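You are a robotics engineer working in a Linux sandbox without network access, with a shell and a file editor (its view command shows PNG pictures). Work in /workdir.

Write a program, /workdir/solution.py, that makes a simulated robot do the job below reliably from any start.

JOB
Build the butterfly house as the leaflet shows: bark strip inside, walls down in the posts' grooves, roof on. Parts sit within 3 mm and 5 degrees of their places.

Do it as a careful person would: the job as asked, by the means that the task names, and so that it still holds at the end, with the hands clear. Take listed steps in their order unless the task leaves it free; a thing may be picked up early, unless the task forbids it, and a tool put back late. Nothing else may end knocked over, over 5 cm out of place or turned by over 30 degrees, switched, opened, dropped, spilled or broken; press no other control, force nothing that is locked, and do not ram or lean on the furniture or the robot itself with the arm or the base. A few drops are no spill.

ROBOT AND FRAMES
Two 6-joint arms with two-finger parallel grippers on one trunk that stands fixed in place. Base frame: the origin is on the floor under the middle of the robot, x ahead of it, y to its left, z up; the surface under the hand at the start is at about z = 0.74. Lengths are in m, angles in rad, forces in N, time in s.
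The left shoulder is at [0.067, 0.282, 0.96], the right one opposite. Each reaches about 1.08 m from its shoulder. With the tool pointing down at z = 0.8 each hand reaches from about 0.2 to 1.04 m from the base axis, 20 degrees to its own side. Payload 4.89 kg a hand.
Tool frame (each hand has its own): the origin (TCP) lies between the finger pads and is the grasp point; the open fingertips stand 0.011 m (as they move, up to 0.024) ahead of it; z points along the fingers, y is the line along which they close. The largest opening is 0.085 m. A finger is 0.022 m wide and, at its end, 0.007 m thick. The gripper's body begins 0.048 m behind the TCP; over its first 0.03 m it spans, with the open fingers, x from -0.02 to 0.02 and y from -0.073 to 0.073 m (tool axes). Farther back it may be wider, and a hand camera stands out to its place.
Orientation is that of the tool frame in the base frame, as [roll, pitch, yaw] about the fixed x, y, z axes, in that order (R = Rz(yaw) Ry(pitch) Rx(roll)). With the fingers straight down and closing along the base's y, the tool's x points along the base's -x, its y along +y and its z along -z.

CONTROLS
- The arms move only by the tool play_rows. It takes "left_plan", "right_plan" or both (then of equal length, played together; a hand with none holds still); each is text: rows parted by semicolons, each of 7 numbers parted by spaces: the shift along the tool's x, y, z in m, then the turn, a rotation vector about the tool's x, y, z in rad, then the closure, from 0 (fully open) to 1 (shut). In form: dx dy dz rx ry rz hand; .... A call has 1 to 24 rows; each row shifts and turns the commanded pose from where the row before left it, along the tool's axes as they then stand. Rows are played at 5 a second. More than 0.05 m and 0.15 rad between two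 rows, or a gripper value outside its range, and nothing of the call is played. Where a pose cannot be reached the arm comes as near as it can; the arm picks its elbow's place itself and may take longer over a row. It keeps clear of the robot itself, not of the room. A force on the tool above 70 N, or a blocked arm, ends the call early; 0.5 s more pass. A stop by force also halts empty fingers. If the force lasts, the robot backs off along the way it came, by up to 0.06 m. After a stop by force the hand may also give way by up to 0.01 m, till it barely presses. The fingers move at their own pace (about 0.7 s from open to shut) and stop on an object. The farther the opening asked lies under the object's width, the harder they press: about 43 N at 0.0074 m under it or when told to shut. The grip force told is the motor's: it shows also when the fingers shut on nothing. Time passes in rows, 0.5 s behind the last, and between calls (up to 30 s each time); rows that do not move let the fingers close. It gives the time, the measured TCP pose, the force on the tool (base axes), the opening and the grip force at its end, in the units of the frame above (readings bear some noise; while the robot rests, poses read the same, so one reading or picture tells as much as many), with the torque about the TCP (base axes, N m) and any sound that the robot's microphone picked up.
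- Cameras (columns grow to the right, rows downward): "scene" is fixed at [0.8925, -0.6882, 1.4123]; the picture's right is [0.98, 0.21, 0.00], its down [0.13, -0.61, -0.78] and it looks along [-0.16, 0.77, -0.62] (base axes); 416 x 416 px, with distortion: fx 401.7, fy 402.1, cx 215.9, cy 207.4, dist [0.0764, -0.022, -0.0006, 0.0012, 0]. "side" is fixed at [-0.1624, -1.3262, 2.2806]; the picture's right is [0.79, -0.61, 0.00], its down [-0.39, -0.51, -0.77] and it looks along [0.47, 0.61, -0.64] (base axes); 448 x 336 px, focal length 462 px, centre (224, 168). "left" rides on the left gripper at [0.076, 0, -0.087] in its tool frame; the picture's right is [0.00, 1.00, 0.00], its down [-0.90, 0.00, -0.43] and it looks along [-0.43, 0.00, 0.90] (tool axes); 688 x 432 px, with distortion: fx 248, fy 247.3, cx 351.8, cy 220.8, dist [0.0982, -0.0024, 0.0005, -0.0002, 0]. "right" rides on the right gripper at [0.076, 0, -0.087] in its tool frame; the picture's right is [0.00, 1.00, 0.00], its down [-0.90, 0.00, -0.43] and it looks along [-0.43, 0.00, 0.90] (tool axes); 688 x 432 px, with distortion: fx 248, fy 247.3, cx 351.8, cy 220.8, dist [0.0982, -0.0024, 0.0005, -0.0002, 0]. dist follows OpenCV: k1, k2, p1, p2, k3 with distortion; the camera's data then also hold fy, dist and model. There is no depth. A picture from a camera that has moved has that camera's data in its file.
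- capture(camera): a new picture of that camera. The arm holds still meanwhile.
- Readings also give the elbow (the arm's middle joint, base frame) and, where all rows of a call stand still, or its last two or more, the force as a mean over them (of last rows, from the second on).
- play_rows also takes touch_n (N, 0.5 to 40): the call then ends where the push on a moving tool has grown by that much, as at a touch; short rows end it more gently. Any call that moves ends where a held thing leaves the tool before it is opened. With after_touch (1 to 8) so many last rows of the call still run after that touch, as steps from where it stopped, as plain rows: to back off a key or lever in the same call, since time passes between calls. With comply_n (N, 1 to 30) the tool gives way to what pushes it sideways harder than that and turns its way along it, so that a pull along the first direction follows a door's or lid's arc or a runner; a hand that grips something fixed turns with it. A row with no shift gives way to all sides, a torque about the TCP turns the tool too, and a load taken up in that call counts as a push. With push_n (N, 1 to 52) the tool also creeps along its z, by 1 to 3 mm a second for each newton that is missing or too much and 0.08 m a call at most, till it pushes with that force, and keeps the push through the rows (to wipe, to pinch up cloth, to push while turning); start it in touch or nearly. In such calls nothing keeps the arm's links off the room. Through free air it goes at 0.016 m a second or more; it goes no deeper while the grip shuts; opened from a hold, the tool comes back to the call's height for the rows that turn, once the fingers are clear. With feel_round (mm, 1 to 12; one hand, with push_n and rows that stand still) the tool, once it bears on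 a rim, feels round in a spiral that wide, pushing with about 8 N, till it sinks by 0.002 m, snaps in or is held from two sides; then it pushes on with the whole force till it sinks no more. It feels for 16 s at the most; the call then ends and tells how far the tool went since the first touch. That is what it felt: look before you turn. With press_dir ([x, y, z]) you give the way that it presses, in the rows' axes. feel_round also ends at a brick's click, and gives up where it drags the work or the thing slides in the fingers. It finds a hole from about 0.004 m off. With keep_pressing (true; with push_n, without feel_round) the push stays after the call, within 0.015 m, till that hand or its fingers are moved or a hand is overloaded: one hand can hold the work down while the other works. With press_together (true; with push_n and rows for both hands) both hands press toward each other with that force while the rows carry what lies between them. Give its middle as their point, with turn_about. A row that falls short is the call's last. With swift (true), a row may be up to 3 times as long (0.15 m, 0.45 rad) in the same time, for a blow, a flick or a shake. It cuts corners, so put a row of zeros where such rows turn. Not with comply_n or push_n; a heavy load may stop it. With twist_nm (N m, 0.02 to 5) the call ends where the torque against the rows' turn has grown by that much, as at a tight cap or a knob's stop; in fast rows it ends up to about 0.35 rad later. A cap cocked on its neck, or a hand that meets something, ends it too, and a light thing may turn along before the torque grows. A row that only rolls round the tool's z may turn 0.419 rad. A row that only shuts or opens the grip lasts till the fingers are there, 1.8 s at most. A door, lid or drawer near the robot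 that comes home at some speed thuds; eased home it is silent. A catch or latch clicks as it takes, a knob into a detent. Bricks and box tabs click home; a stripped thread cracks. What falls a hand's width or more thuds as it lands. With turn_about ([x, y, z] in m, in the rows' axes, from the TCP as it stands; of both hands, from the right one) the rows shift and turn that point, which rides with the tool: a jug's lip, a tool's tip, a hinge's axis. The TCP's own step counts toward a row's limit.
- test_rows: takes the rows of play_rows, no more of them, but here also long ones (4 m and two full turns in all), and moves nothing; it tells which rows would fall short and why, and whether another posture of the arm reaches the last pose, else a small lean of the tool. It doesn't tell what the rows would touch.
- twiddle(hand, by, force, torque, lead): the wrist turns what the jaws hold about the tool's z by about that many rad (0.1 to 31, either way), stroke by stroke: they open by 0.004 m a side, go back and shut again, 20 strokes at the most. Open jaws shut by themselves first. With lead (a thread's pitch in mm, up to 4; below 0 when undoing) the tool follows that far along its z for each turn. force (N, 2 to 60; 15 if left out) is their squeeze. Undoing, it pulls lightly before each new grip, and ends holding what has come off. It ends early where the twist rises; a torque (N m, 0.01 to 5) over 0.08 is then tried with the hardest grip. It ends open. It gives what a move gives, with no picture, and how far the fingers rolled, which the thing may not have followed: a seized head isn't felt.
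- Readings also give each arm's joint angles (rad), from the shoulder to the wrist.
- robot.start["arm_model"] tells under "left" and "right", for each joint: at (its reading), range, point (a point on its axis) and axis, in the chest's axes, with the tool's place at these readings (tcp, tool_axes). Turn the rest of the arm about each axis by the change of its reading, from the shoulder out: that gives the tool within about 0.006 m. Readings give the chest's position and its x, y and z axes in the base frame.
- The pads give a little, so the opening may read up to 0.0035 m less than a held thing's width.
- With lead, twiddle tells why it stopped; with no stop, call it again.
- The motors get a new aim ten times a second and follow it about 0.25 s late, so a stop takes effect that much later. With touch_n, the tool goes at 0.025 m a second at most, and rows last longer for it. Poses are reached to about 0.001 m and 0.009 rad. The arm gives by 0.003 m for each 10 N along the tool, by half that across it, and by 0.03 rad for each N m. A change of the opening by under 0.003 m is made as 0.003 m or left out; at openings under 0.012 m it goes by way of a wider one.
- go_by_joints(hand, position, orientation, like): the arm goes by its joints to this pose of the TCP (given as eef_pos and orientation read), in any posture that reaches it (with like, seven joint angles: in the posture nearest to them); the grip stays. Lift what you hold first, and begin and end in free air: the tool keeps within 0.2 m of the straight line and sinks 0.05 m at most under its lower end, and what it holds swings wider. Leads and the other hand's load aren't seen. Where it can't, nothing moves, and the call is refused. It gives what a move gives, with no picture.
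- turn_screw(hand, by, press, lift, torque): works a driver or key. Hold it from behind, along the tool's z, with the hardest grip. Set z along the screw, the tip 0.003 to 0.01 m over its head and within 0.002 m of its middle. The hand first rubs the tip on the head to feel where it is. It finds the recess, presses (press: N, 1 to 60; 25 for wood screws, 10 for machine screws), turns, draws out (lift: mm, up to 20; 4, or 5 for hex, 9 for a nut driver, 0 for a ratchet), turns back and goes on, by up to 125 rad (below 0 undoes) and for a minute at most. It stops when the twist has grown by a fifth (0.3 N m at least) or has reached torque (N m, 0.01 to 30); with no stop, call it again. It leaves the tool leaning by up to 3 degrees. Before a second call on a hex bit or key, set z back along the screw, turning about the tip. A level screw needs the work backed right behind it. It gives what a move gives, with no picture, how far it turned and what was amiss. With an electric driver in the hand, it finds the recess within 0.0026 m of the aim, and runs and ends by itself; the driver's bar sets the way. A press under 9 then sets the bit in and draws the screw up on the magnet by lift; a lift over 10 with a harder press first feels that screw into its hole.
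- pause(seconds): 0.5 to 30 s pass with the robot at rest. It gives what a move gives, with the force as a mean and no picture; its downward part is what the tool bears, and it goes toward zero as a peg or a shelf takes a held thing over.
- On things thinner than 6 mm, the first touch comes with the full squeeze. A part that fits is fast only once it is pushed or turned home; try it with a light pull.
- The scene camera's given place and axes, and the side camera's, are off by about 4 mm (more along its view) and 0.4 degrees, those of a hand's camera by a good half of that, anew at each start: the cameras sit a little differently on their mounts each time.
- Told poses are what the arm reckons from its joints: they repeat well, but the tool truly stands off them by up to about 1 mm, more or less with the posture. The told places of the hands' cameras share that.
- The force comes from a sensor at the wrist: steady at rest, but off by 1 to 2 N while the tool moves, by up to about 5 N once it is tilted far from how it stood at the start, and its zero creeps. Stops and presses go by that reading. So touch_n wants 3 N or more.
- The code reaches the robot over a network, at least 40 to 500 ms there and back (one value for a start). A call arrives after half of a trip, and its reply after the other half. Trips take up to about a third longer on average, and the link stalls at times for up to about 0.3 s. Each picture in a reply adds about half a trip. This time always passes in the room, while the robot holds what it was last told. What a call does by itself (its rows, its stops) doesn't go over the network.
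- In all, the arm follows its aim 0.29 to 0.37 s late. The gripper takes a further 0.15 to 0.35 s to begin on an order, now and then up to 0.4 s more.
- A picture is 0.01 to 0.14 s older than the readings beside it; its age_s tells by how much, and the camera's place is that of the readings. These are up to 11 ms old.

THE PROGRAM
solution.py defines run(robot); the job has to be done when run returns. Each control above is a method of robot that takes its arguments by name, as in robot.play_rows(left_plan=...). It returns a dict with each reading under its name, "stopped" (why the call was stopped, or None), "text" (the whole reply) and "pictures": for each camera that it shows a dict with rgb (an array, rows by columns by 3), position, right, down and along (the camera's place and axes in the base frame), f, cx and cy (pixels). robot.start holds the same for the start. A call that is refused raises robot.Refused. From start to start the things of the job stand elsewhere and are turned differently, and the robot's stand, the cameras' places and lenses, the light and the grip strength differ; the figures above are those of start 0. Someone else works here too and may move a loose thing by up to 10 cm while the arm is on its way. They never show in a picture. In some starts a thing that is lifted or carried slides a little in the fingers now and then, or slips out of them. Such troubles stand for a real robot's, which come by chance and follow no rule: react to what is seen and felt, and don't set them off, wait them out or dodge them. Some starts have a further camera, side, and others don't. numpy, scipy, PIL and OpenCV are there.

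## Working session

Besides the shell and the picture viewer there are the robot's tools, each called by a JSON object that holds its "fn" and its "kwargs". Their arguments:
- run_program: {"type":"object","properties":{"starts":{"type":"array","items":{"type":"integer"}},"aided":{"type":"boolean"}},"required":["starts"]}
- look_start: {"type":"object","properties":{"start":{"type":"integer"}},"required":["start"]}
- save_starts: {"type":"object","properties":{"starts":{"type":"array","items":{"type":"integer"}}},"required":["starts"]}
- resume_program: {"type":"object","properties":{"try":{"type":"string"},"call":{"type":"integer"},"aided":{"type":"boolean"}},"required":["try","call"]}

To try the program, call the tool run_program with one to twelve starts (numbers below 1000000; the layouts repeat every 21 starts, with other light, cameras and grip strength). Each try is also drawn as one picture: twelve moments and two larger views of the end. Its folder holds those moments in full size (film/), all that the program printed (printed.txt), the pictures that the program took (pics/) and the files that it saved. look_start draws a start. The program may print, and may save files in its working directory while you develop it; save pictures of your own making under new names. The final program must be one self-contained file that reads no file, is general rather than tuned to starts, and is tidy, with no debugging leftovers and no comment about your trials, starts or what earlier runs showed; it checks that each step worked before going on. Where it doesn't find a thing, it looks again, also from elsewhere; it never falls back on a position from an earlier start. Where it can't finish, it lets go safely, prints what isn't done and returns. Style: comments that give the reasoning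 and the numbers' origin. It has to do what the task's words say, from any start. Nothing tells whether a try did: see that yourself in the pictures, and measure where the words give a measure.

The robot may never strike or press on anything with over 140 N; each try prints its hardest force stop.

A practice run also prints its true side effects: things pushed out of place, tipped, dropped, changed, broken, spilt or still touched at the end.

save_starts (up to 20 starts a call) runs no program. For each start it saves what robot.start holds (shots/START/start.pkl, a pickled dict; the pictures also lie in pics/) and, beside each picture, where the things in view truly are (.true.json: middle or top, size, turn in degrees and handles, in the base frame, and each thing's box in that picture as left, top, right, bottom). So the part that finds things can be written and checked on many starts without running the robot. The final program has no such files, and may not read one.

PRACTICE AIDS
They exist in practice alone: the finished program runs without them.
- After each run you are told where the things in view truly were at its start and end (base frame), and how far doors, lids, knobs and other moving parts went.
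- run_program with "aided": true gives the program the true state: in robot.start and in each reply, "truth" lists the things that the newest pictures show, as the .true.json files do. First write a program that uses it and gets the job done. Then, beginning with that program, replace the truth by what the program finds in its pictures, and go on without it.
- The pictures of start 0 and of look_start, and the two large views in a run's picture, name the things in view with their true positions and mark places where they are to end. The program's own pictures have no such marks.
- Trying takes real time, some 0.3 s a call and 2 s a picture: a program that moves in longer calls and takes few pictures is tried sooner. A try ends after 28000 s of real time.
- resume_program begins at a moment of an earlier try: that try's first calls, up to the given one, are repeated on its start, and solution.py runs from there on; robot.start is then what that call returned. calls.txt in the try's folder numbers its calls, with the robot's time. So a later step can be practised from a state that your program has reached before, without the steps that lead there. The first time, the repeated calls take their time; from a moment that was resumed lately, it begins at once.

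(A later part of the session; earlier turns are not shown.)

```bash
cd /workdir; cat src/e_vision.py src/e_vision2.py
```

```text
# ----------------------------------------------------------------------------- pictures

# Colours as log(R/G), log(G/B) and log brightness with the table's grey taken as 1:
# the middle of each, then its spread over light and shade.
COLOURS = {
    'grey': ((0.0, 0.0, 0.0), (0.03, 0.03, 0.6)),
    'black': ((0.02, 0.02, -1.4), (0.08, 0.08, 0.3)),
    'white': ((0.055, 0.09, 0.0), (0.035, 0.045, 0.6)),
    'tan': ((0.19, 0.34, 0.0), (0.045, 0.07, 0.4)),
    'orange': ((0.34, 0.38, -0.05), (0.055, 0.07, 0.3)),
    'brown': ((0.35, 0.32, -1.15), (0.08, 0.09, 0.35)),
    'red': ((0.85, 0.12, -0.3), (0.2, 0.07, 0.4)),
    'yellow': ((0.25, 1.0, -0.25), (0.1, 0.25, 0.4)),
    'green': ((-0.44, 0.4, -0.45), (0.12, 0.1, 0.4)),
    'blue': ((-0.33, -0.37, -0.35), (0.1, 0.1, 0.4)),
}


def sample(image, pixels):
    """The image's values at these places (column, row), between pixels too."""
    flat = np.reshape(pixels, (-1, 2)).astype(np.float32)
    rows = np.resize(flat, (len(flat) // 512 + 1, 512, 2))
    values = cv2.remap(image, rows, None, cv2.INTER_LINEAR, borderMode=cv2.BORDER_REPLICATE)
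    return values.reshape(-1, *image.shape[2:])[:len(flat)].reshape(pixels.shape[:-1] + image.shape[2:])


class Picture:
    """A picture of a hand camera, with the hand as it stood."""

    def __init__(self, shot, arm):
        self.arm, self.tool = arm, arm.pose
        self.hand = hand_boxes(arm.opening).at(arm.pose)
        u, _, v = np.linalg.svd(np.column_stack([shot['right'], shot['down'], shot['along']]))
        self.told = shift(*shot['position'])
        self.told[:3, :3] = u @ v
        self.focal = np.array([shot['f'], shot.get('fy', shot['f'])])
        self.centre = np.array([shot['cx'], shot['cy']]) - 0.5
        self.distortion = np.array(shot.get('dist', np.zeros(5)), float)
        rgb = shot['rgb'].astype(np.float32)
        self.size = np.array(rgb.shape[1::-1])
        # Lines of sight, one for every 4 x 4 pixels, as points 1 m ahead of the camera.
        pixels = np.moveaxis(np.mgrid[1.5:self.size[1]:4, 1.5:self.size[0]:4][::-1], 0, -1)
        rays = cv2.undistortPoints((pixels.reshape(-1, 1, 2) - self.centre) / self.focal, np.eye(3), self.distortion)
        self.rays = np.c_[rays[:, 0], np.ones(len(rays))]
        self.clear = self.image_of(self.shows(apply(self.camera, self.rays)))
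        self.rgb = cv2.GaussianBlur(rgb / self._table_colour(rgb), (0, 0), 0.6)
        red, green, blue = np.moveaxis(np.log(self.rgb + 0.08), -1, 0)
        tone = np.stack([red - green, green - blue, (red + green + blue) / 3], -1)
        likeness = {name: np.exp(-0.5 * (((tone - middle) / spread) ** 2).sum(-1))
                    for name, (middle, spread) in COLOURS.items()}
        total = sum(likeness.values()) + 1e-4  # the small rest stands for any other colour
        self.share = {name: (value / total).astype(np.float32) for name, value in likeness.items()}
        # White has only a faint tint; where it is lit, it is brighter than the table in all channels.
        self.share['white'] = np.maximum(self.share['white'], np.clip((self.rgb.min(-1) - 1.12) / 0.2, 0, 1))

    @property
    def camera(self):
        return self.told @ self.arm.mount

    def project(self, points, camera=None):
        """Pixels of base-frame points; what is behind or far beside the camera lands outside."""
        local = apply(inv(self.camera if camera is None else camera), points)
        x, y = np.moveaxis(np.clip(local[..., :2] / np.maximum(local[..., 2:], 1e-4), -2.5, 2.5), -1, 0)
        k1, k2, p1, p2, k3 = self.distortion
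        r2 = x * x + y * y
        radial = 1 + r2 * (k1 + r2 * (k2 + r2 * k3))
        return np.stack([x * radial + 2 * p1 * x * y + p2 * (r2 + 2 * x * x),
                         y * radial + 2 * p2 * x * y + p1 * (r2 + 2 * y * y)], -1) * self.focal + self.centre

    def shows(self, points):
        """Which points are in the picture and not behind the hand."""
        pixels = self.project(points)
        shown = ((pixels > 4) & (pixels < self.size - 5)).all(1)
        shown[shown] = ~self.hand.hide(self.camera[:3, 3], points[shown])
        return shown

    def image_of(self, values):
        """A full-size image from one value for each line of sight."""
        coarse = values.reshape(-1, (self.size[0] + 2) // 4).astype(np.float32)
        return cv2.resize(coarse, tuple(self.size.tolist()), interpolation=cv2.INTER_NEAREST)

    def _table_colour(self, rgb):
        """The table is grey, so its colour takes out the light's strength and cast."""
        points = np.mgrid[0.62:1.1:0.01, -0.7:0.7:0.01, TABLE_Z:1:1].reshape(3, -1).T
        colours = sample(rgb, self.project(points[self.shows(points)])) + 1
        grey = colours[(colours.max(1) < 1.35 * colours.min(1)) & (colours.min(1) > 40)]
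        return np.median(grey if len(grey) > 20 else rgb.reshape(-1, 3), 0)


def search(pictures, colour, footprint, heights, near=None, count=1):
    """Where an upright block of this colour and footprint stands: [(score, x, y, yaw)], best first.

    A point inside the block has its colour in every picture. A picture that shows the table or
    a flat thing there speaks strongly against it; any other colour may just stand in front.
    These votes are summed over the heights, mapped on the table and matched with the footprint.
    """
    cell = 3 * MM
    x0, x1, y0, y1 = (0.5, 1.15, -0.75, 0.75) if near is None else np.repeat(near[:2], 2) + [-0.28, 0.28, -0.28, 0.28]
    grid = np.moveaxis(np.mgrid[x0:x1:cell, y0:y1:cell], 0, -1)
    votes = np.zeros((grid.size // 2, 2), np.float32)
    for picture in pictures:
        own = picture.share[colour]
        low = sum(picture.share[name] for name in ('grey', 'tan', 'orange', 'red') if name != colour)
        say = np.dstack([own, own + 3 * low + 0.3 * (1 - own - low)]) * picture.clear[..., None]
        for height in heights:
            points = np.c_[grid.reshape(-1, 2), np.full(len(votes), TABLE_Z + height)]
            votes += sample(say, picture.project(points)) / len(heights)
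    found = (votes[:, 0] / (votes[:, 1] + 0.07 * len(pictures))).reshape(grid.shape[:2])
    half, border = np.array(footprint) / 2, 12 * MM
    reach = int((np.linalg.norm(half) + 2 * border) / cell)
    offsets = np.moveaxis(np.mgrid[-reach:reach + 1, -reach:reach + 1], 0, -1) * cell
    yaws = np.arange(0, 90 if half[0] == half[1] else 180, 4) * DEG
    scores = []
    for yaw in yaws:
        beyond = (np.abs(offsets @ turn(z=yaw)[:2, :2]) - half).max(-1)
        inside, ring = np.clip(0.5 - beyond / cell, 0, 1), (beyond > cell) & (beyond < cell + border)
        scores.append(cv2.filter2D(found, -1, inside / inside.sum() - ring / ring.sum(),
                                   borderType=cv2.BORDER_CONSTANT))
    best, which = np.max(scores, 0), np.argmax(scores, 0)
    places = []
    for _ in range(count):
        i = np.unravel_index(best.argmax(), best.shape)
        places.append((best[i], *grid[i], yaws[which[i]]))
        best[np.linalg.norm(grid - grid[i], axis=-1) < max(half.max(), 0.03)] = -1
    return places


class Trace:
    """A part's visible edges in one picture, and the picture's own edges near each of them.

    For each sample point: offsets (px, along the edge's normal) and strengths (0 to 1) of up to
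    four edges in the picture, and slope, the px by which it moves per m of the point's motion.
    """

    def __init__(self, picture, part, blockers, window):
        kind, eye, axes = part.kind, picture.camera[:3, 3], part.pose[:3, :3]
        points = apply(part.pose, kind.points)
        a, b = kind.face_a @ axes.T, kind.face_b @ axes.T
        facing_a, facing_b = ((face * unit(eye - points)).sum(1) for face in (a, b))
        outline = facing_a * facing_b < 0
        # A face seen nearly edge-on blurs its two edges into one; only the outer one is kept.
        keep = (outline | kind.crisp & (np.minimum(facing_a, facing_b) > 0.12)) & picture.shows(points)
        pixels = picture.project(points)
        motion = np.stack([picture.project(points + 0.1 * MM * axis) - pixels for axis in np.eye(3)], -1) / (0.1 * MM)
        along = np.einsum('nij,nj->ni', motion, kind.steps @ axes.T)
        # Where the view crowds the samples, they are thinned out evenly to one in 2 px.
        keep &= np.linalg.norm(along, axis=1) / 2 > np.arange(len(points)) * 0.618 % 1
        keep[keep] = ~(blockers.hide(eye, points[keep], 1 * MM) | part.boxes().hide(eye, points[keep], -1 * MM))
        self.points, self.pixels, self.outline = points[keep], pixels[keep], outline[keep]
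        motion, along = motion[keep], unit(along[keep])
        outward = np.where((facing_a > facing_b)[:, None], b, a)[keep]
        self.normal = along[:, ::-1] * [1, -1]
        self.normal[np.einsum('ni,nij,nj->n', self.normal, motion, outward) < 0] *= -1
        self.slope = np.einsum('ni,nij->nj', self.normal, motion)

        steps = np.arange(-window - 2, window + 2.1, 0.5)
        line = self.pixels[:, None] + steps[:, None] * self.normal[:, None]
        rgb = sum(sample(picture.rgb, line + k * along[:, None]) for k in (-1.2, 0, 1.2)) / 3
        own = sample(picture.share[part.colour], line)
        change = np.linalg.norm(rgb[:, 2:] - rgb[:, :-2], axis=-1)
        before, here, after = change[:, 2:-4], change[:, 3:-3], change[:, 4:-2]
        inner, outer = own[:, :-8], own[:, 8:]  # the part's colour 2 px to either side
        coloured = np.where(self.outline[:, None], inner * (1 - 0.5 * outer), np.maximum(inner, outer))
        strength = (here >= before) * (here > after) * here ** 2 / (here ** 2 + 0.06 ** 2) * (0.15 + 0.85 * coloured)
        offset = steps[4:-4] + 0.25 * (after - before) / np.maximum(2 * here - before - after, 1e-6)
        strongest = np.argsort(-strength, 1)[:, :4]
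        self.strengths = np.take_along_axis(strength, strongest, 1)
        self.offsets = np.take_along_axis(np.clip(offset, -99, 99), strongest, 1)

    def rows(self, frame):
        """px per unit of a twist of the part about this frame."""
        slope = self.slope @ frame[:3, :3]
        return np.c_[slope, np.cross(apply(inv(frame), self.points), slope)]


def matches(offsets, strengths, predicted, width):
    """For each sample the offset of the edge that suits the prediction best, and how well."""
    value = strengths * np.exp(-0.5 * ((offsets - predicted[:, None]) / width) ** 2)
    best = np.arange(len(value)), value.argmax(1)
    return offsets[best], value[best]


def solve(rows, traces, start, widths):
    """Robust least squares for unknowns of unit prior spread that stand at start now.

    Samples of one edge share their errors, so each counts as good to 1 px only.
    """
    offsets, strengths = (np.concatenate([getattr(t, name) for t in traces]) for name in ('offsets', 'strengths'))
    step = np.zeros(len(start))
    for width in widths:
        offset, weight = matches(offsets, strengths, rows @ step, width)
        step = np.linalg.solve((rows.T * weight) @ rows + np.eye(len(step)), rows.T @ (weight * offset) - start)
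    return step


def fit(pictures, parts, things, spread, frame=None):
    """Move these parts, as one body, till their edges lie on the pictures' edges.

    spread is how far off they may be (three shifts, three turns) in the axes of frame, by
    default the base's at the first part. Gives the share of their edges that was found.
    A seventh unknown swells the outline, else blur that widens it would pass for nearness.
    """
    frame = shift(*parts[0].pose[:3, 3]) if frame is None else frame
    spread, first = np.array(spread), [part.pose for part in parts]
    blockers = [Boxes.joined([t.boxes() for t in things if t is not part]) for part in parts]
    random = np.random.default_rng(0)
    state, support = np.zeros(7), 0.0
    for window in (16, 6, 3):
        traces = [Trace(picture, part, others, window)
                  for picture in pictures for part, others in zip(parts, blockers)]
        if sum(len(t.points) for t in traces) < 12:
            return 0.0
        rows = np.concatenate([np.c_[t.rows(frame) * spread, 0.4 * t.outline] for t in traces])
        offsets, strengths = (np.concatenate([getattr(t, name) for t in traces]) for name in ('offsets', 'strengths'))
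        if window == 16:
            # Parallel edges lie close together, so whole poses are tried first, ever nearer to the best.
            some = random.permutation(len(rows))[:250]
            tries = np.zeros((30, 7))
            for scatter, width in ((1.2, 2.0), (0.5, 1.4), (0.2, 1.0)):
                tries = np.r_[tries, np.repeat(tries, 40, 0) + scatter * random.normal(size=(1200, 7))]
                miss = (tries @ rows[some].T)[..., None] - offsets[some]
                score = (strengths[some] * np.exp(-0.5 * (miss / width) ** 2)).max(2).mean(1)
                tries = tries[np.argsort(0.002 * (tries ** 2).sum(1) - score)[:30]]
            state = tries[0]
        else:
            state[6] = 0
            step = solve(rows, traces, state, (1.5, 1.2, 1.0, 0.8) if window == 6 else (0.8, 0.7, 0.7))
            support = matches(offsets, strengths, rows @ step, 1.0)[1].mean()
            state = state + step
        for part, pose in zip(parts, first):
            part.pose = frame @ twist(state[:6] * spread) @ inv(frame) @ pose
    return support


def marks_seen(pictures, part, things):
    """Above 0 if the part's marks show where its pose puts them, below 0 if they are missing.

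    The nearer and the more square-on a mark is seen, the more it counts.
    """
    if part.colour not in MARKS:
        return 0.0
    points, beside, normals = np.swapaxes(MARKS[part.colour], 0, 1)
    points, beside = apply(part.pose, points * MM), apply(part.pose, beside * MM)
    others = Boxes.joined([t.boxes() for t in things if t is not part])
    total = 0.0
    for picture in pictures:
        eye = picture.camera[:3, 3]
        facing = (normals @ part.pose[:3, :3].T * unit(eye - points)).sum(1)
        weights = np.maximum(facing - 0.25, 0) * (0.2 / np.linalg.norm(eye - points, axis=1)) ** 3
        for ends in (points, beside):
            weights *= picture.shows(ends) & ~others.hide(eye, ends)
        one, other = (np.log(sample(picture.rgb, picture.project(ends)) + 0.08) for ends in (points, beside))
        total += weights @ (np.minimum(np.linalg.norm(one - other, axis=1) / 0.25, 2) - 1)
    return total


def turn_to_marks(pictures, part, things):
    """Of the poses of a square part that differ by quarter turns, take the one that its marks tell."""
    poses = [part.pose @ turn(z=k * np.pi / 2) for k in range(4)]
    seen = [marks_seen(pictures, part.at(pose), things) for pose in poses]
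    part.pose = poses[np.argmax(seen)]


def calibrate(pictures, parts, things):
    """Find how the cameras sit on their mounts, along with these parts' places on the table.

    The pictures must be taken with the hands turned in different ways.
    """
    arms = list(dict.fromkeys(picture.arm for picture in pictures))
    spreads = np.array([[2 * MM, 2 * MM, 4 * MM] + [0.3 * DEG] * 3] * len(arms)  # mounts, as stated
                       + [[0.4 * MM] * 3 + [0.03 * DEG] * 3] * len(pictures)   # the arm's own error
                       + [[5 * MM, 5 * MM, 0, 0, 0, 5 * DEG]] * len(parts))
    state = np.zeros_like(spreads)
    state[:len(arms)] = [untwist(arm.mount) for arm in arms] / spreads[:len(arms)]
    told, first = [picture.told for picture in pictures], [part.pose for part in parts]
    for window, widths in ((9, (4, 3, 2, 1.5)), (4, (1.5, 1.2, 1.0)), (3, (0.8, 0.7))):
        traces, rows = [], []
        for (i, picture), (j, part) in itertools.product(enumerate(pictures), enumerate(parts)):
            trace = Trace(picture, part, Boxes.joined([t.boxes() for t in things if t is not part]), window)
            row = np.zeros((len(trace.points), *spreads.shape))
            row[:, arms.index(picture.arm)] = row[:, len(arms) + i] = -trace.rows(picture.camera)
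            row[:, len(arms) + len(pictures) + j] = trace.rows(part.pose)
            traces.append(trace)
            rows.append((row * spreads).reshape(-1, spreads.size))
        state += solve(np.concatenate(rows), traces, state.ravel(), widths).reshape(-1, 6)
        twists = iter(map(twist, state * spreads))
        for arm in arms:
            arm.mount = next(twists)
        for picture, pose in zip(pictures, told):
            picture.told = pose @ next(twists)
        for part, pose in zip(parts, first):
            part.pose = pose @ next(twists)



class Colouring:
    """Scores poses of a part: its colour should fill its outline and stop just outside.

    What known things hide says nothing, nor does their own colour if it is the same.
    """

    def __init__(self, pictures, part, things):
        self.pictures, self.half = pictures, part.kind.solids.halves[0]
        self.random = np.random.default_rng(0)
        others = [thing for thing in things if thing is not part]
        blockers = Boxes.joined([thing.boxes() for thing in others])
        alike = Boxes.joined([thing.boxes() for thing in others if thing.colour == part.colour])
        self.layers = []
        for picture in pictures:
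            eye, ends = picture.camera[:3, 3], apply(picture.camera, picture.rays)
            depth = np.minimum(blockers.reach(eye, ends), 9)
            telling = picture.clear * picture.image_of(alike.reach(eye, ends, 2 * MM) > depth)
            own = picture.share[part.colour]
            if part.colour == 'white':  # dim shadows near wood have that tint too
                own = np.minimum(1, 2 * own * np.clip((picture.rgb.mean(-1) - 0.6) / 0.5, 0, 1))
            self.layers.append(np.dstack([own, telling, picture.image_of(depth)]))

    def votes(self, points):
        """For each picture: whether it tells about each point, and the share of the colour there."""
        for picture, layers in zip(self.pictures, self.layers):
            own, telling, depth = np.moveaxis(sample(layers, picture.project(points)), -1, 0)
            yield telling * ((points - picture.camera[:3, 3]) @ picture.camera[:3, 2] < depth + 5 * MM), own

    def likely(self, points):
        tells, own = np.swapaxes(list(self.votes(points)), 0, 1)
        return (tells * own).sum(0) / (tells.sum(0) + 1)

    def score(self, middles, axes):
        """Of poses of the part's body, given by their middles and axes."""
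        n = 60
        inside, outside = self.random.uniform(-1, 1, (2, n, 3))
        outside /= np.abs(outside).max(1, keepdims=True)
        outside *= self.half + self.random.uniform(0.04, 0.15, (n, 1)) * np.linalg.norm(self.half)
        points = middles[:, None] + np.r_[inside * self.half, outside] @ axes.swapaxes(1, 2)
        total, told = 0, 0
        for picture, (tells, own) in zip(self.pictures, self.votes(points)):
            eye = (picture.camera[:3, 3] - middles)[:, None] @ axes
            ring = tells[:, n:] * np.isinf(first_hit(eye, outside - eye, self.half))
            spill = (ring * own[:, n:]).sum(1) / (ring.sum(1) + 1)
            total += (tells[:, :n] * (own[:, :n] - spill[:, None])).mean(1)
            told += tells[:, :n].mean(1)
        sunk = TABLE_Z - (middles[:, 2] - np.abs(axes[:, 2]) @ self.half)
        return total / (told + 0.15 * len(self.pictures)) - np.maximum(sunk, 0) / 0.05


def locate(pictures, part, things, rest=None, near=None, count=3):
    """The likeliest poses of a part by its colour, best first: [(score, pose)].

    rest is the part's pose on the table up to a shift and a turn about the upright; without it
    the part may lie in any way. Random poses around points of its colour are bred and culled.
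    """
    colouring, random = Colouring(pictures, part, things), np.random.default_rng(0)
    body = part.kind.solids.poses[0]
    low, high = ((0.5, -0.75), (1.25, 0.75)) if near is None else (near[:2] - 0.08, near[:2] + 0.08)
    heights = [4, 12, 22, 33, 45, 60, 80, 100, 125, 145] if rest is None else [(rest @ body)[2, 3] / MM]
    grid = np.stack(np.meshgrid(*map(np.arange, low, high, [7 * MM] * 2), TABLE_Z + np.array(heights) * MM), -1)
    grid = grid.reshape(-1, 3)
    weights = colouring.likely(grid) ** 4 + 1e-12
    middles = grid[random.choice(len(grid), 2400, p=weights / weights.sum())]
    if rest is None:
        # Most things come to rest on one of their faces.
        faces = Rotation.create_group('O').as_matrix()[random.integers(24, size=1600)]
        axes = np.r_[faces, Rotation.random(800, random).as_matrix()]
    else:
        axes = np.tile(rest[:3, :3], (len(middles), 1, 1))
    axes = Rotation.from_rotvec(random.uniform(0, 2 * np.pi, (len(axes), 1)) * UP).as_matrix() @ axes
    size = np.linalg.norm(colouring.half)
    for scatter in size * np.array([0.25, 0.16, 0.1, 0.06, 0.04, 0.025, 0.015, 0]):
        scores = colouring.score(middles, axes)
        # Keep the best of poses that differ, so that one good guess doesn't crowd out the rest.
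        spans = np.c_[middles, ((axes * colouring.half) @ axes.swapaxes(1, 2)).reshape(-1, 9)]
        kept, left = [], scores.copy()
        for _ in range(24):
            kept.append(left.argmax())
            distance = np.linalg.norm(spans - spans[kept[-1]], axis=1)
            left -= (distance < (1.5 * scatter or 0.3 * size)) + 0.03 * (distance < 0.5 * size)
        if not scatter:
            break
        parents = np.repeat(kept, 30)
        steps = random.normal(size=(len(parents), 2, 3)) * scatter
        steps[::30] = 0
        steps[:, 1] /= size
        level = (random.random(len(parents)) < 0.4) | (rest is not None)
        steps[level] *= [(1, 1, rest is None), (0, 0, 1)]
        middles, axes = middles[parents] + steps[:, 0], Rotation.from_rotvec(steps[:, 1]).as_matrix() @ axes[parents]
    found = []
    for i in kept[:count]:
        pose = shift(*middles[i])
        pose[:3, :3] = axes[i]
        found.append((scores[i], pose @ inv(body)))
    return found


def settled(part, pose, things):
    """The pose laid flat on each face that points down at all, on the table or on what stands there."""
    kind, body = part.kind, pose @ part.kind.body
    others = Boxes.joined([thing.boxes() for thing in things if thing is not part])
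    for axis in np.flatnonzero(np.abs(body[2, :3]) > 0.35):
        normal = body[:3, axis] * np.sign(body[2, axis])
        flat = turn(*unit(np.cross(normal, UP)) * np.arccos(min(normal[2], 1))) @ body @ inv(kind.body)
        flat = shift(*body[:3, 3] - (flat @ kind.body)[:3, 3]) @ flat
        drop = kind.solids.at(flat).bounds()[0][:, 2].min() - TABLE_Z
        poses = [shift(z=lift * MM - drop) @ flat for lift in (0, 20, 30)]  # table, board, holders
        yield next((pose for pose in poses if kind.solids.at(pose).gap(others) > -6 * MM), poses[0])


def find_standing(pictures, part, things, rest=np.eye(4)):
    """Give a thing that stands as it should its likeliest pose. Returns how well colour and edges agree."""
    size = np.linalg.norm(part.kind.half[:2])
    options = []
    for score, pose in locate(pictures, part, things, rest):
        support = fit(pictures, [part.at(pose)], things, (6 * MM, 6 * MM, 0, 0, 0, 6 * MM / size))
        options.append(((score + support) / 2, part.pose))
    note(part.name[:6] + ' %.2f' * 3 % tuple(o[0] for o in options))
    score, part.pose = max(options, key=lambda option: option[0])
    return score


def find_loose(pictures, part, things, near=None):
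    """Give a part that may lie in any way its likeliest pose. Returns how well colour and edges agree."""
    kind, colouring = part.kind, Colouring(pictures, part, things)
    starts = [] if part.pose is None else [part.pose]
    for _, pose in locate(pictures, part, things, near=near, count=2):
        for either in (pose, pose @ kind.upside_down):
            starts += [either, *settled(part, either, things)]

    def best_of(poses, marks_weight):
        options = []
        for pose in poses:
            support = fit(pictures, [part.at(pose)], things, [3 * MM] * 3 + [4 * DEG] * 3, shift(*part.middle()))
            options.append((support, marks_weight * marks_seen(pictures, part, things), part.pose))
        supports, marks, poses = map(np.array, zip(*options))
        bodies = poses @ kind.body
        scores = supports + colouring.score(bodies[:, :3, 3], bodies[:, :3, :3])
        note(' '.join('%.2f/%.2f' % pair for pair in zip(scores, marks)))
        best = (scores + marks).argmax()
        return scores[best] / 2, poses[best]

    # The outline is the same either way up, and a post's also after a quarter turn.
    spins = [turn(z=k * np.pi / 2) for k in range(4 if kind is POST else 1)]
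    _, best = best_of(starts, 0)
    score, part.pose = best_of([best @ flip @ spin for flip in (np.eye(4), kind.upside_down) for spin in spins], 0.1)
    return score
```

```bash
cd /workdir; cat src/f_arm.py src/f_insert.py; cat dev/rec.py dev/build.sh
```

```text
# ----------------------------------------------------------------------------- driving an arm

GUARD_N = 12  # near things a move ends at this push: well over the sensor's drift of 1 to 5 N


class Arm:
    """One arm with its gripper and camera.

    Rows move the commanded pose, which is never told. The arm follows it to about half a
    millimetre and a quarter of a degree, so self.aim estimates it with a Kalman filter
    from the readings of all free moves since the last stop.
    """

    READING_SPREAD = np.diag(np.repeat([0.35 * MM, 0.17 * DEG], 3) ** 2)
    DRIFT_SPREAD = np.diag(np.repeat([0.15 * MM, 0.04 * DEG], 3) ** 2)

    def __init__(self, robot, side):
        self.robot, self.side = robot, side
        self.linkage = Linkage(np.add(robot.start['chest position'], robot.start['arm_model'][side]['point'][0]))
        self.part = self.grip = None  # what the hand holds, and how
        self.mount = np.eye(4)  # the camera's true pose in its told frame
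        self._read(robot.start)
        self._restart_aim()
        self.order = self.opening  # the opening asked for

    def _read(self, reply):
        self.pose = shift(*reply[self.side + '_eef_pos'])
        self.pose[:3, :3] = Rotation.from_euler('xyz', reply[self.side + '_orientation']).as_matrix()
        self.force = np.array(reply[self.side + '_wrist_force'])
        self.opening = reply[self.side + '_opening']
        if self.part:
            self.part.pose = self.pose @ inv(self.grip.pose)

    def _restart_aim(self):
        self.aim, self.aim_spread = self.pose, self.READING_SPREAD * 4

    def _update_aim(self, aim, free):
        # An error in the aim's turn becomes an error of place as the tool travels.
        carry = np.eye(6)
        carry[:3, 3:] = np.cross(np.eye(3), aim[:3, 3] - self.aim[:3, 3]).T
        self.aim, self.aim_spread = aim, carry @ self.aim_spread @ carry.T + self.DRIFT_SPREAD
        if free:
            gain = self.aim_spread @ inv(self.aim_spread + self.READING_SPREAD)
            error = gain @ np.r_[self.pose[:3, 3] - aim[:3, 3], untwist(self.pose @ inv(aim))[3:]]
            self.aim = turn(*error[3:]) @ aim
            self.aim[:3, 3] = aim[:3, 3] + error[:3]
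            self.aim_spread = (np.eye(6) - gain) @ self.aim_spread

    def follow(self, poses, touch=None, free=True):
        """Go through these poses, a row each. False if a touch or anything else stopped it.

        free says that the tool ends clear of everything, so that the reading tells the aim.
        """
        closure = float(np.clip(1 - self.order / OPEN, 0, 1))
        poses = [*poses, poses[-1]]  # a still row lets the arm catch up before it is read
        for first in range(0, len(poses), 24):
            chain = [self.aim, *poses[first:first + 24]]
            rows = '; '.join(' '.join('%.6f' % v for v in (*untwist(inv(a) @ b), closure))
                             for a, b in zip(chain, chain[1:]))
            options = {'touch_n': touch} if touch else {}
            reply = self.robot.play_rows(**{self.side + '_plan': rows}, **options)
            self._read(reply)
            if reply['stopped']:
                self._restart_aim()
                return False
            self._update_aim(chain[-1], free and first + 24 >= len(poses))
        return True

    def line(self, goal, touch=None, free=True):
        return self.follow(between(self.aim, goal, 0.02), touch, free)

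    def glide(self, poses):
        """Follow a finely spaced route in rows of up to 35 mm and 0.12 rad."""
        kept = [self.aim]
        for pose, after in zip(poses, poses[1:]):
            step = untwist(inv(kept[-1]) @ after)
            if np.linalg.norm(step[:3]) > 0.035 or np.linalg.norm(step[3:]) > 0.12:
                kept.append(pose)
        kept.append(poses[-1])
        return self.follow([pose for a, b in zip(kept, kept[1:]) for pose in between(a, b, 0.045, 0.14)])

    def set_jaws(self, opening):
        self.order = opening
        self.follow([self.aim], free=False)

    def holding(self):
        """The pads give, so the opening may read up to 3.5 mm under the part's width."""
        return -3.6 * MM < self.opening - self.grip.width < 2.5 * MM

    def picture(self):
        return Picture(self.robot.capture(camera=self.side)['pictures'][self.side], self)


# ----------------------------------------------------------------------------- going in

TOUCH_N = 3.5         # just over the force sensor's wander in motion
PEG_TOUCH = 1.8 * MM  # so deep is a tilted peg's corner when its end meets the hole's rim


class Insertion:
    """One attempt to bring the held part from over its seat down into it."""

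    def __init__(self, arm, seat, entry):
        self.arm, self.seat, self.entry = arm, seat, entry

    def tool(self, *where, **how):
        return self.seat @ self.entry.pose(*where, **how) @ self.arm.grip.pose

    def place(self, point):
        """Where this point of the part is, from its own place at the mouth, in the seat's axes."""
        return apply(inv(self.seat) @ self.arm.part.pose, point) - point - self.entry.depth * UP

    def height(self):
        return self.place(self.entry.corner)[2]

    def sink(self, height, touch, step=1.2 * MM):
        """Straight down till the corner is at this height; False at a touch before that."""
        goal = shift(z=height - self.height()) @ self.arm.aim
        return self.arm.follow(between(self.arm.aim, goal, step), touch, free=False)

    def run(self):
        kind = self.arm.part.kind
        entered = self.enter_peg() if kind.peg else self.enter_wall() if kind is WALL else self.enter_roof()
        return entered and self.go_home()

    def back_out(self):
        self.arm.line(shift(z=self.entry.hover - self.height()) @ self.arm.aim)

    def enter_peg(self):
        """The tilted peg's lowest corner dips into the hole, slides on to the hole's corner and
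        draws the loose board along a little. The far edges are then sure to clear the rim.

        One picture tells the corner's direction much better than its distance. So it comes in
        along the camera's line of sight, and the touch tells the distance.
        """
        arm = self.arm
        target = self.tool(-PEG_TOUCH, -3 * MM)
        sight = unit(apply(target @ inv(arm.grip.pose), self.entry.corner) - apply(target, CAMERA))
        sight /= max(-sight[2], np.linalg.norm(sight[:2]))
        sight[2] = -1
        first, last = shift(*-6 * MM * sight) @ target, shift(*6 * MM * sight) @ target
        if not arm.line(first, GUARD_N):
            return False
        free = arm.force[2]
        touched = not arm.follow(between(first, last, 1.4 * MM), TOUCH_N, free=False)
        error = self.height() + PEG_TOUCH
        note('touch %d err %.1f F %.1f' % (touched, error / MM, arm.force[2] - free))
        if not touched or error > 4.5 * MM:
            return False
        if arm.force[2] - free > 1.5:
            arm.line(shift(z=1 * MM) @ arm.aim, free=False)
        start = self.height() - error
        way = [(start, out, 1) for out in (-3, -1.5, 0, 1, 2)]
        way += [(min(start, -depth * MM), out, lean) for depth, out, lean in (
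            (2.5, 2, 1), (3.3, 2, 1), (4, 2, 1), (4.5, 2.2, 0.8), (5.2, 2.4, 0.6), (6, 2.5, 0.4), (7, 2.5, 0.2), (8, 2.5, 0))]
        seen, arm.grip.pose = arm.grip.pose, inv(shift(*error * sight) @ arm.part.pose) @ arm.pose
        poses = [self.tool(height, out * MM, lean) for height, out, lean in way]
        offset = shift(*arm.aim[:3, 3] - poses[0][:3, 3])
        done = arm.follow([offset @ pose for pose in poses[1:]], 8, free=False)
        note('slide %d h %.1f F %s' % (done, self.height() / MM, arm.force))
        if self.height() > -5 * MM:
            arm.grip.pose = seen
            return False
        return True

    def peck(self, places, depth):
        """Lower a wall at these places (outward, sideways; mm) till its low corner gets this deep."""
        arm, corner = self.arm, self.entry.corner
        for out, aside in places:
            if self.height() < -depth:
                break
            step = np.array([out * self.entry.side[0], aside, 0]) * MM - self.place(corner) * [1, 1, 0]
            lifted = shift(z=1.5 * MM) @ arm.aim
            arm.follow([lifted, shift(*self.seat[:3, :3] @ step) @ lifted], free=False)
            self.sink(-18 * MM, TOUCH_N)
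            note('peck %.1f %.1f h %.1f' % (*self.place(corner)[:2] / MM, self.height() / MM))
        return self.height() < -depth

    def enter_wall(self):
        """A wall's lowest 4 mm are tapered. That guides it sideways, but along the wall the taper
        ends in a step, which catches unless it is clear of the groove's bottom.

        So the low end goes in with room to spare, till the high end (9 mm up) lands on its post.
        Then it leans its own post back, which gives the high end room. Then the wall is levelled.
        """
        arm = self.arm
        return (arm.line(self.tool(3 * MM, -3 * MM), GUARD_N)
                and self.peck([(-3, 0), (-4, 1.5), (-4, -1.5)], 6.5 * MM)
                and self.peck([(1, 0), (2.5, 1.2), (2.5, -1.2), (4, 0)], 16 * MM)
                and arm.follow(between(arm.aim, self.tool(-22 * MM, lean=0), 3 * MM, 1 * DEG), 8, free=False))

    def enter_roof(self):
        """The plug's edges are chamfered and the walls give way, so it goes straight in."""
        return self.arm.line(self.tool(4 * MM), GUARD_N)

    def go_home(self):
        """Down to the seat; it is reached if the part comes to bear no more than 2 mm short."""
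        arm, bottom = self.arm, self.arm.grip.early - self.entry.depth
        if self.height() > bottom + 12 * MM:
            self.sink(bottom + 6 * MM, 8, 5 * MM)
        touched = not self.sink(bottom - (0 if arm.grip.early else 4 * MM), 6)
        note('home %d %.1f F %s' % (touched, (self.height() - bottom) / MM, arm.force))
        return self.height() < bottom + 2.5 * MM


# ---- development recorder
import pickle as _pickle, time as _time
JOB = None
def _state():
    if JOB is None or not hasattr(JOB, 'parts'): return None
    return dict(poses={t.name: (t.pose, t.seat) for t in JOB.things()},
                arms={a.side: (a.mount, a.part and a.part.name, a.grip and (a.grip.pose, a.grip.width), a.aim) for a in JOB.arms})
class _Rec:
    def __init__(s, robot):
        s._r = robot; s.start = robot.start; s.Refused = robot.Refused; s.log = [('start', {}, robot.start)]
    def __getattr__(s, name):
        f = getattr(s._r, name)
        def call(**kw):
            st = _state(); r = f(**kw); s.log.append((name, kw, dict(r, state=st)))
            return r
        return call
_run, _init = run, Job.__init__
def _init2(self, robot):
    global JOB
    JOB = self; _init(self, robot)
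Job.__init__ = _init2
REC = None
def run(robot):
    global REC
    REC = _Rec(robot); t0 = _time.process_time()
    try: _run(REC)
    finally:
        print('calls', len(REC.log), 'pictures', sum(n == 'capture' for n, _, _ in REC.log), 'cpu %.0f' % (_time.process_time() - t0))
        _pickle.dump(REC.log, open('log.pkl', 'wb'))
def NOTE(text):
    with open('notes.txt', 'a') as f: f.write(text + ('@%d' % (len(REC.log) - 1) if text[0] == '\n' else '') + '; ')
DROP = None   # development only: (arm, rows) -> row at which to open the jaws, or None
def _play(self, **kw):
    st = _state(); hit = False
    if DROP and JOB and 'touch_n' not in kw:
        for arm in JOB.arms:
            key = arm.side + '_plan'
            if key in kw and getattr(arm, 'part', None):
                rows = [r.split() for r in kw[key].split(';')]
                i = DROP(arm, rows) if len(rows) > 7 else None
                if i is not None:
                    rows = rows[:i + 3][:22]; hit = True
                    for r in rows[i:]: r[6] = '%.3f' % max(0, 1 - arm.grip.opening / OPEN)
                    rows += [['0'] * 6 + [rows[-1][6]], ['0'] * 6 + ['1']]
                    kw[key] = '; '.join(' '.join(r) for r in rows); NOTE('DROP %s' % arm.part.name)
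    r = self._r.play_rows(**kw)
    if hit: r = dict(r, stopped='the held thing left the tool')
    self.log.append(('play_rows', kw, dict(r, state=st)))
    return r
_Rec.play_rows = _play
#!/bin/bash
cd /workdir; cat src/[a-z]_*.py > solution.py; [ "$1" = final ] || cat dev/rec.py >> solution.py; python -m py_compile solution.py && wc -l solution.py
```

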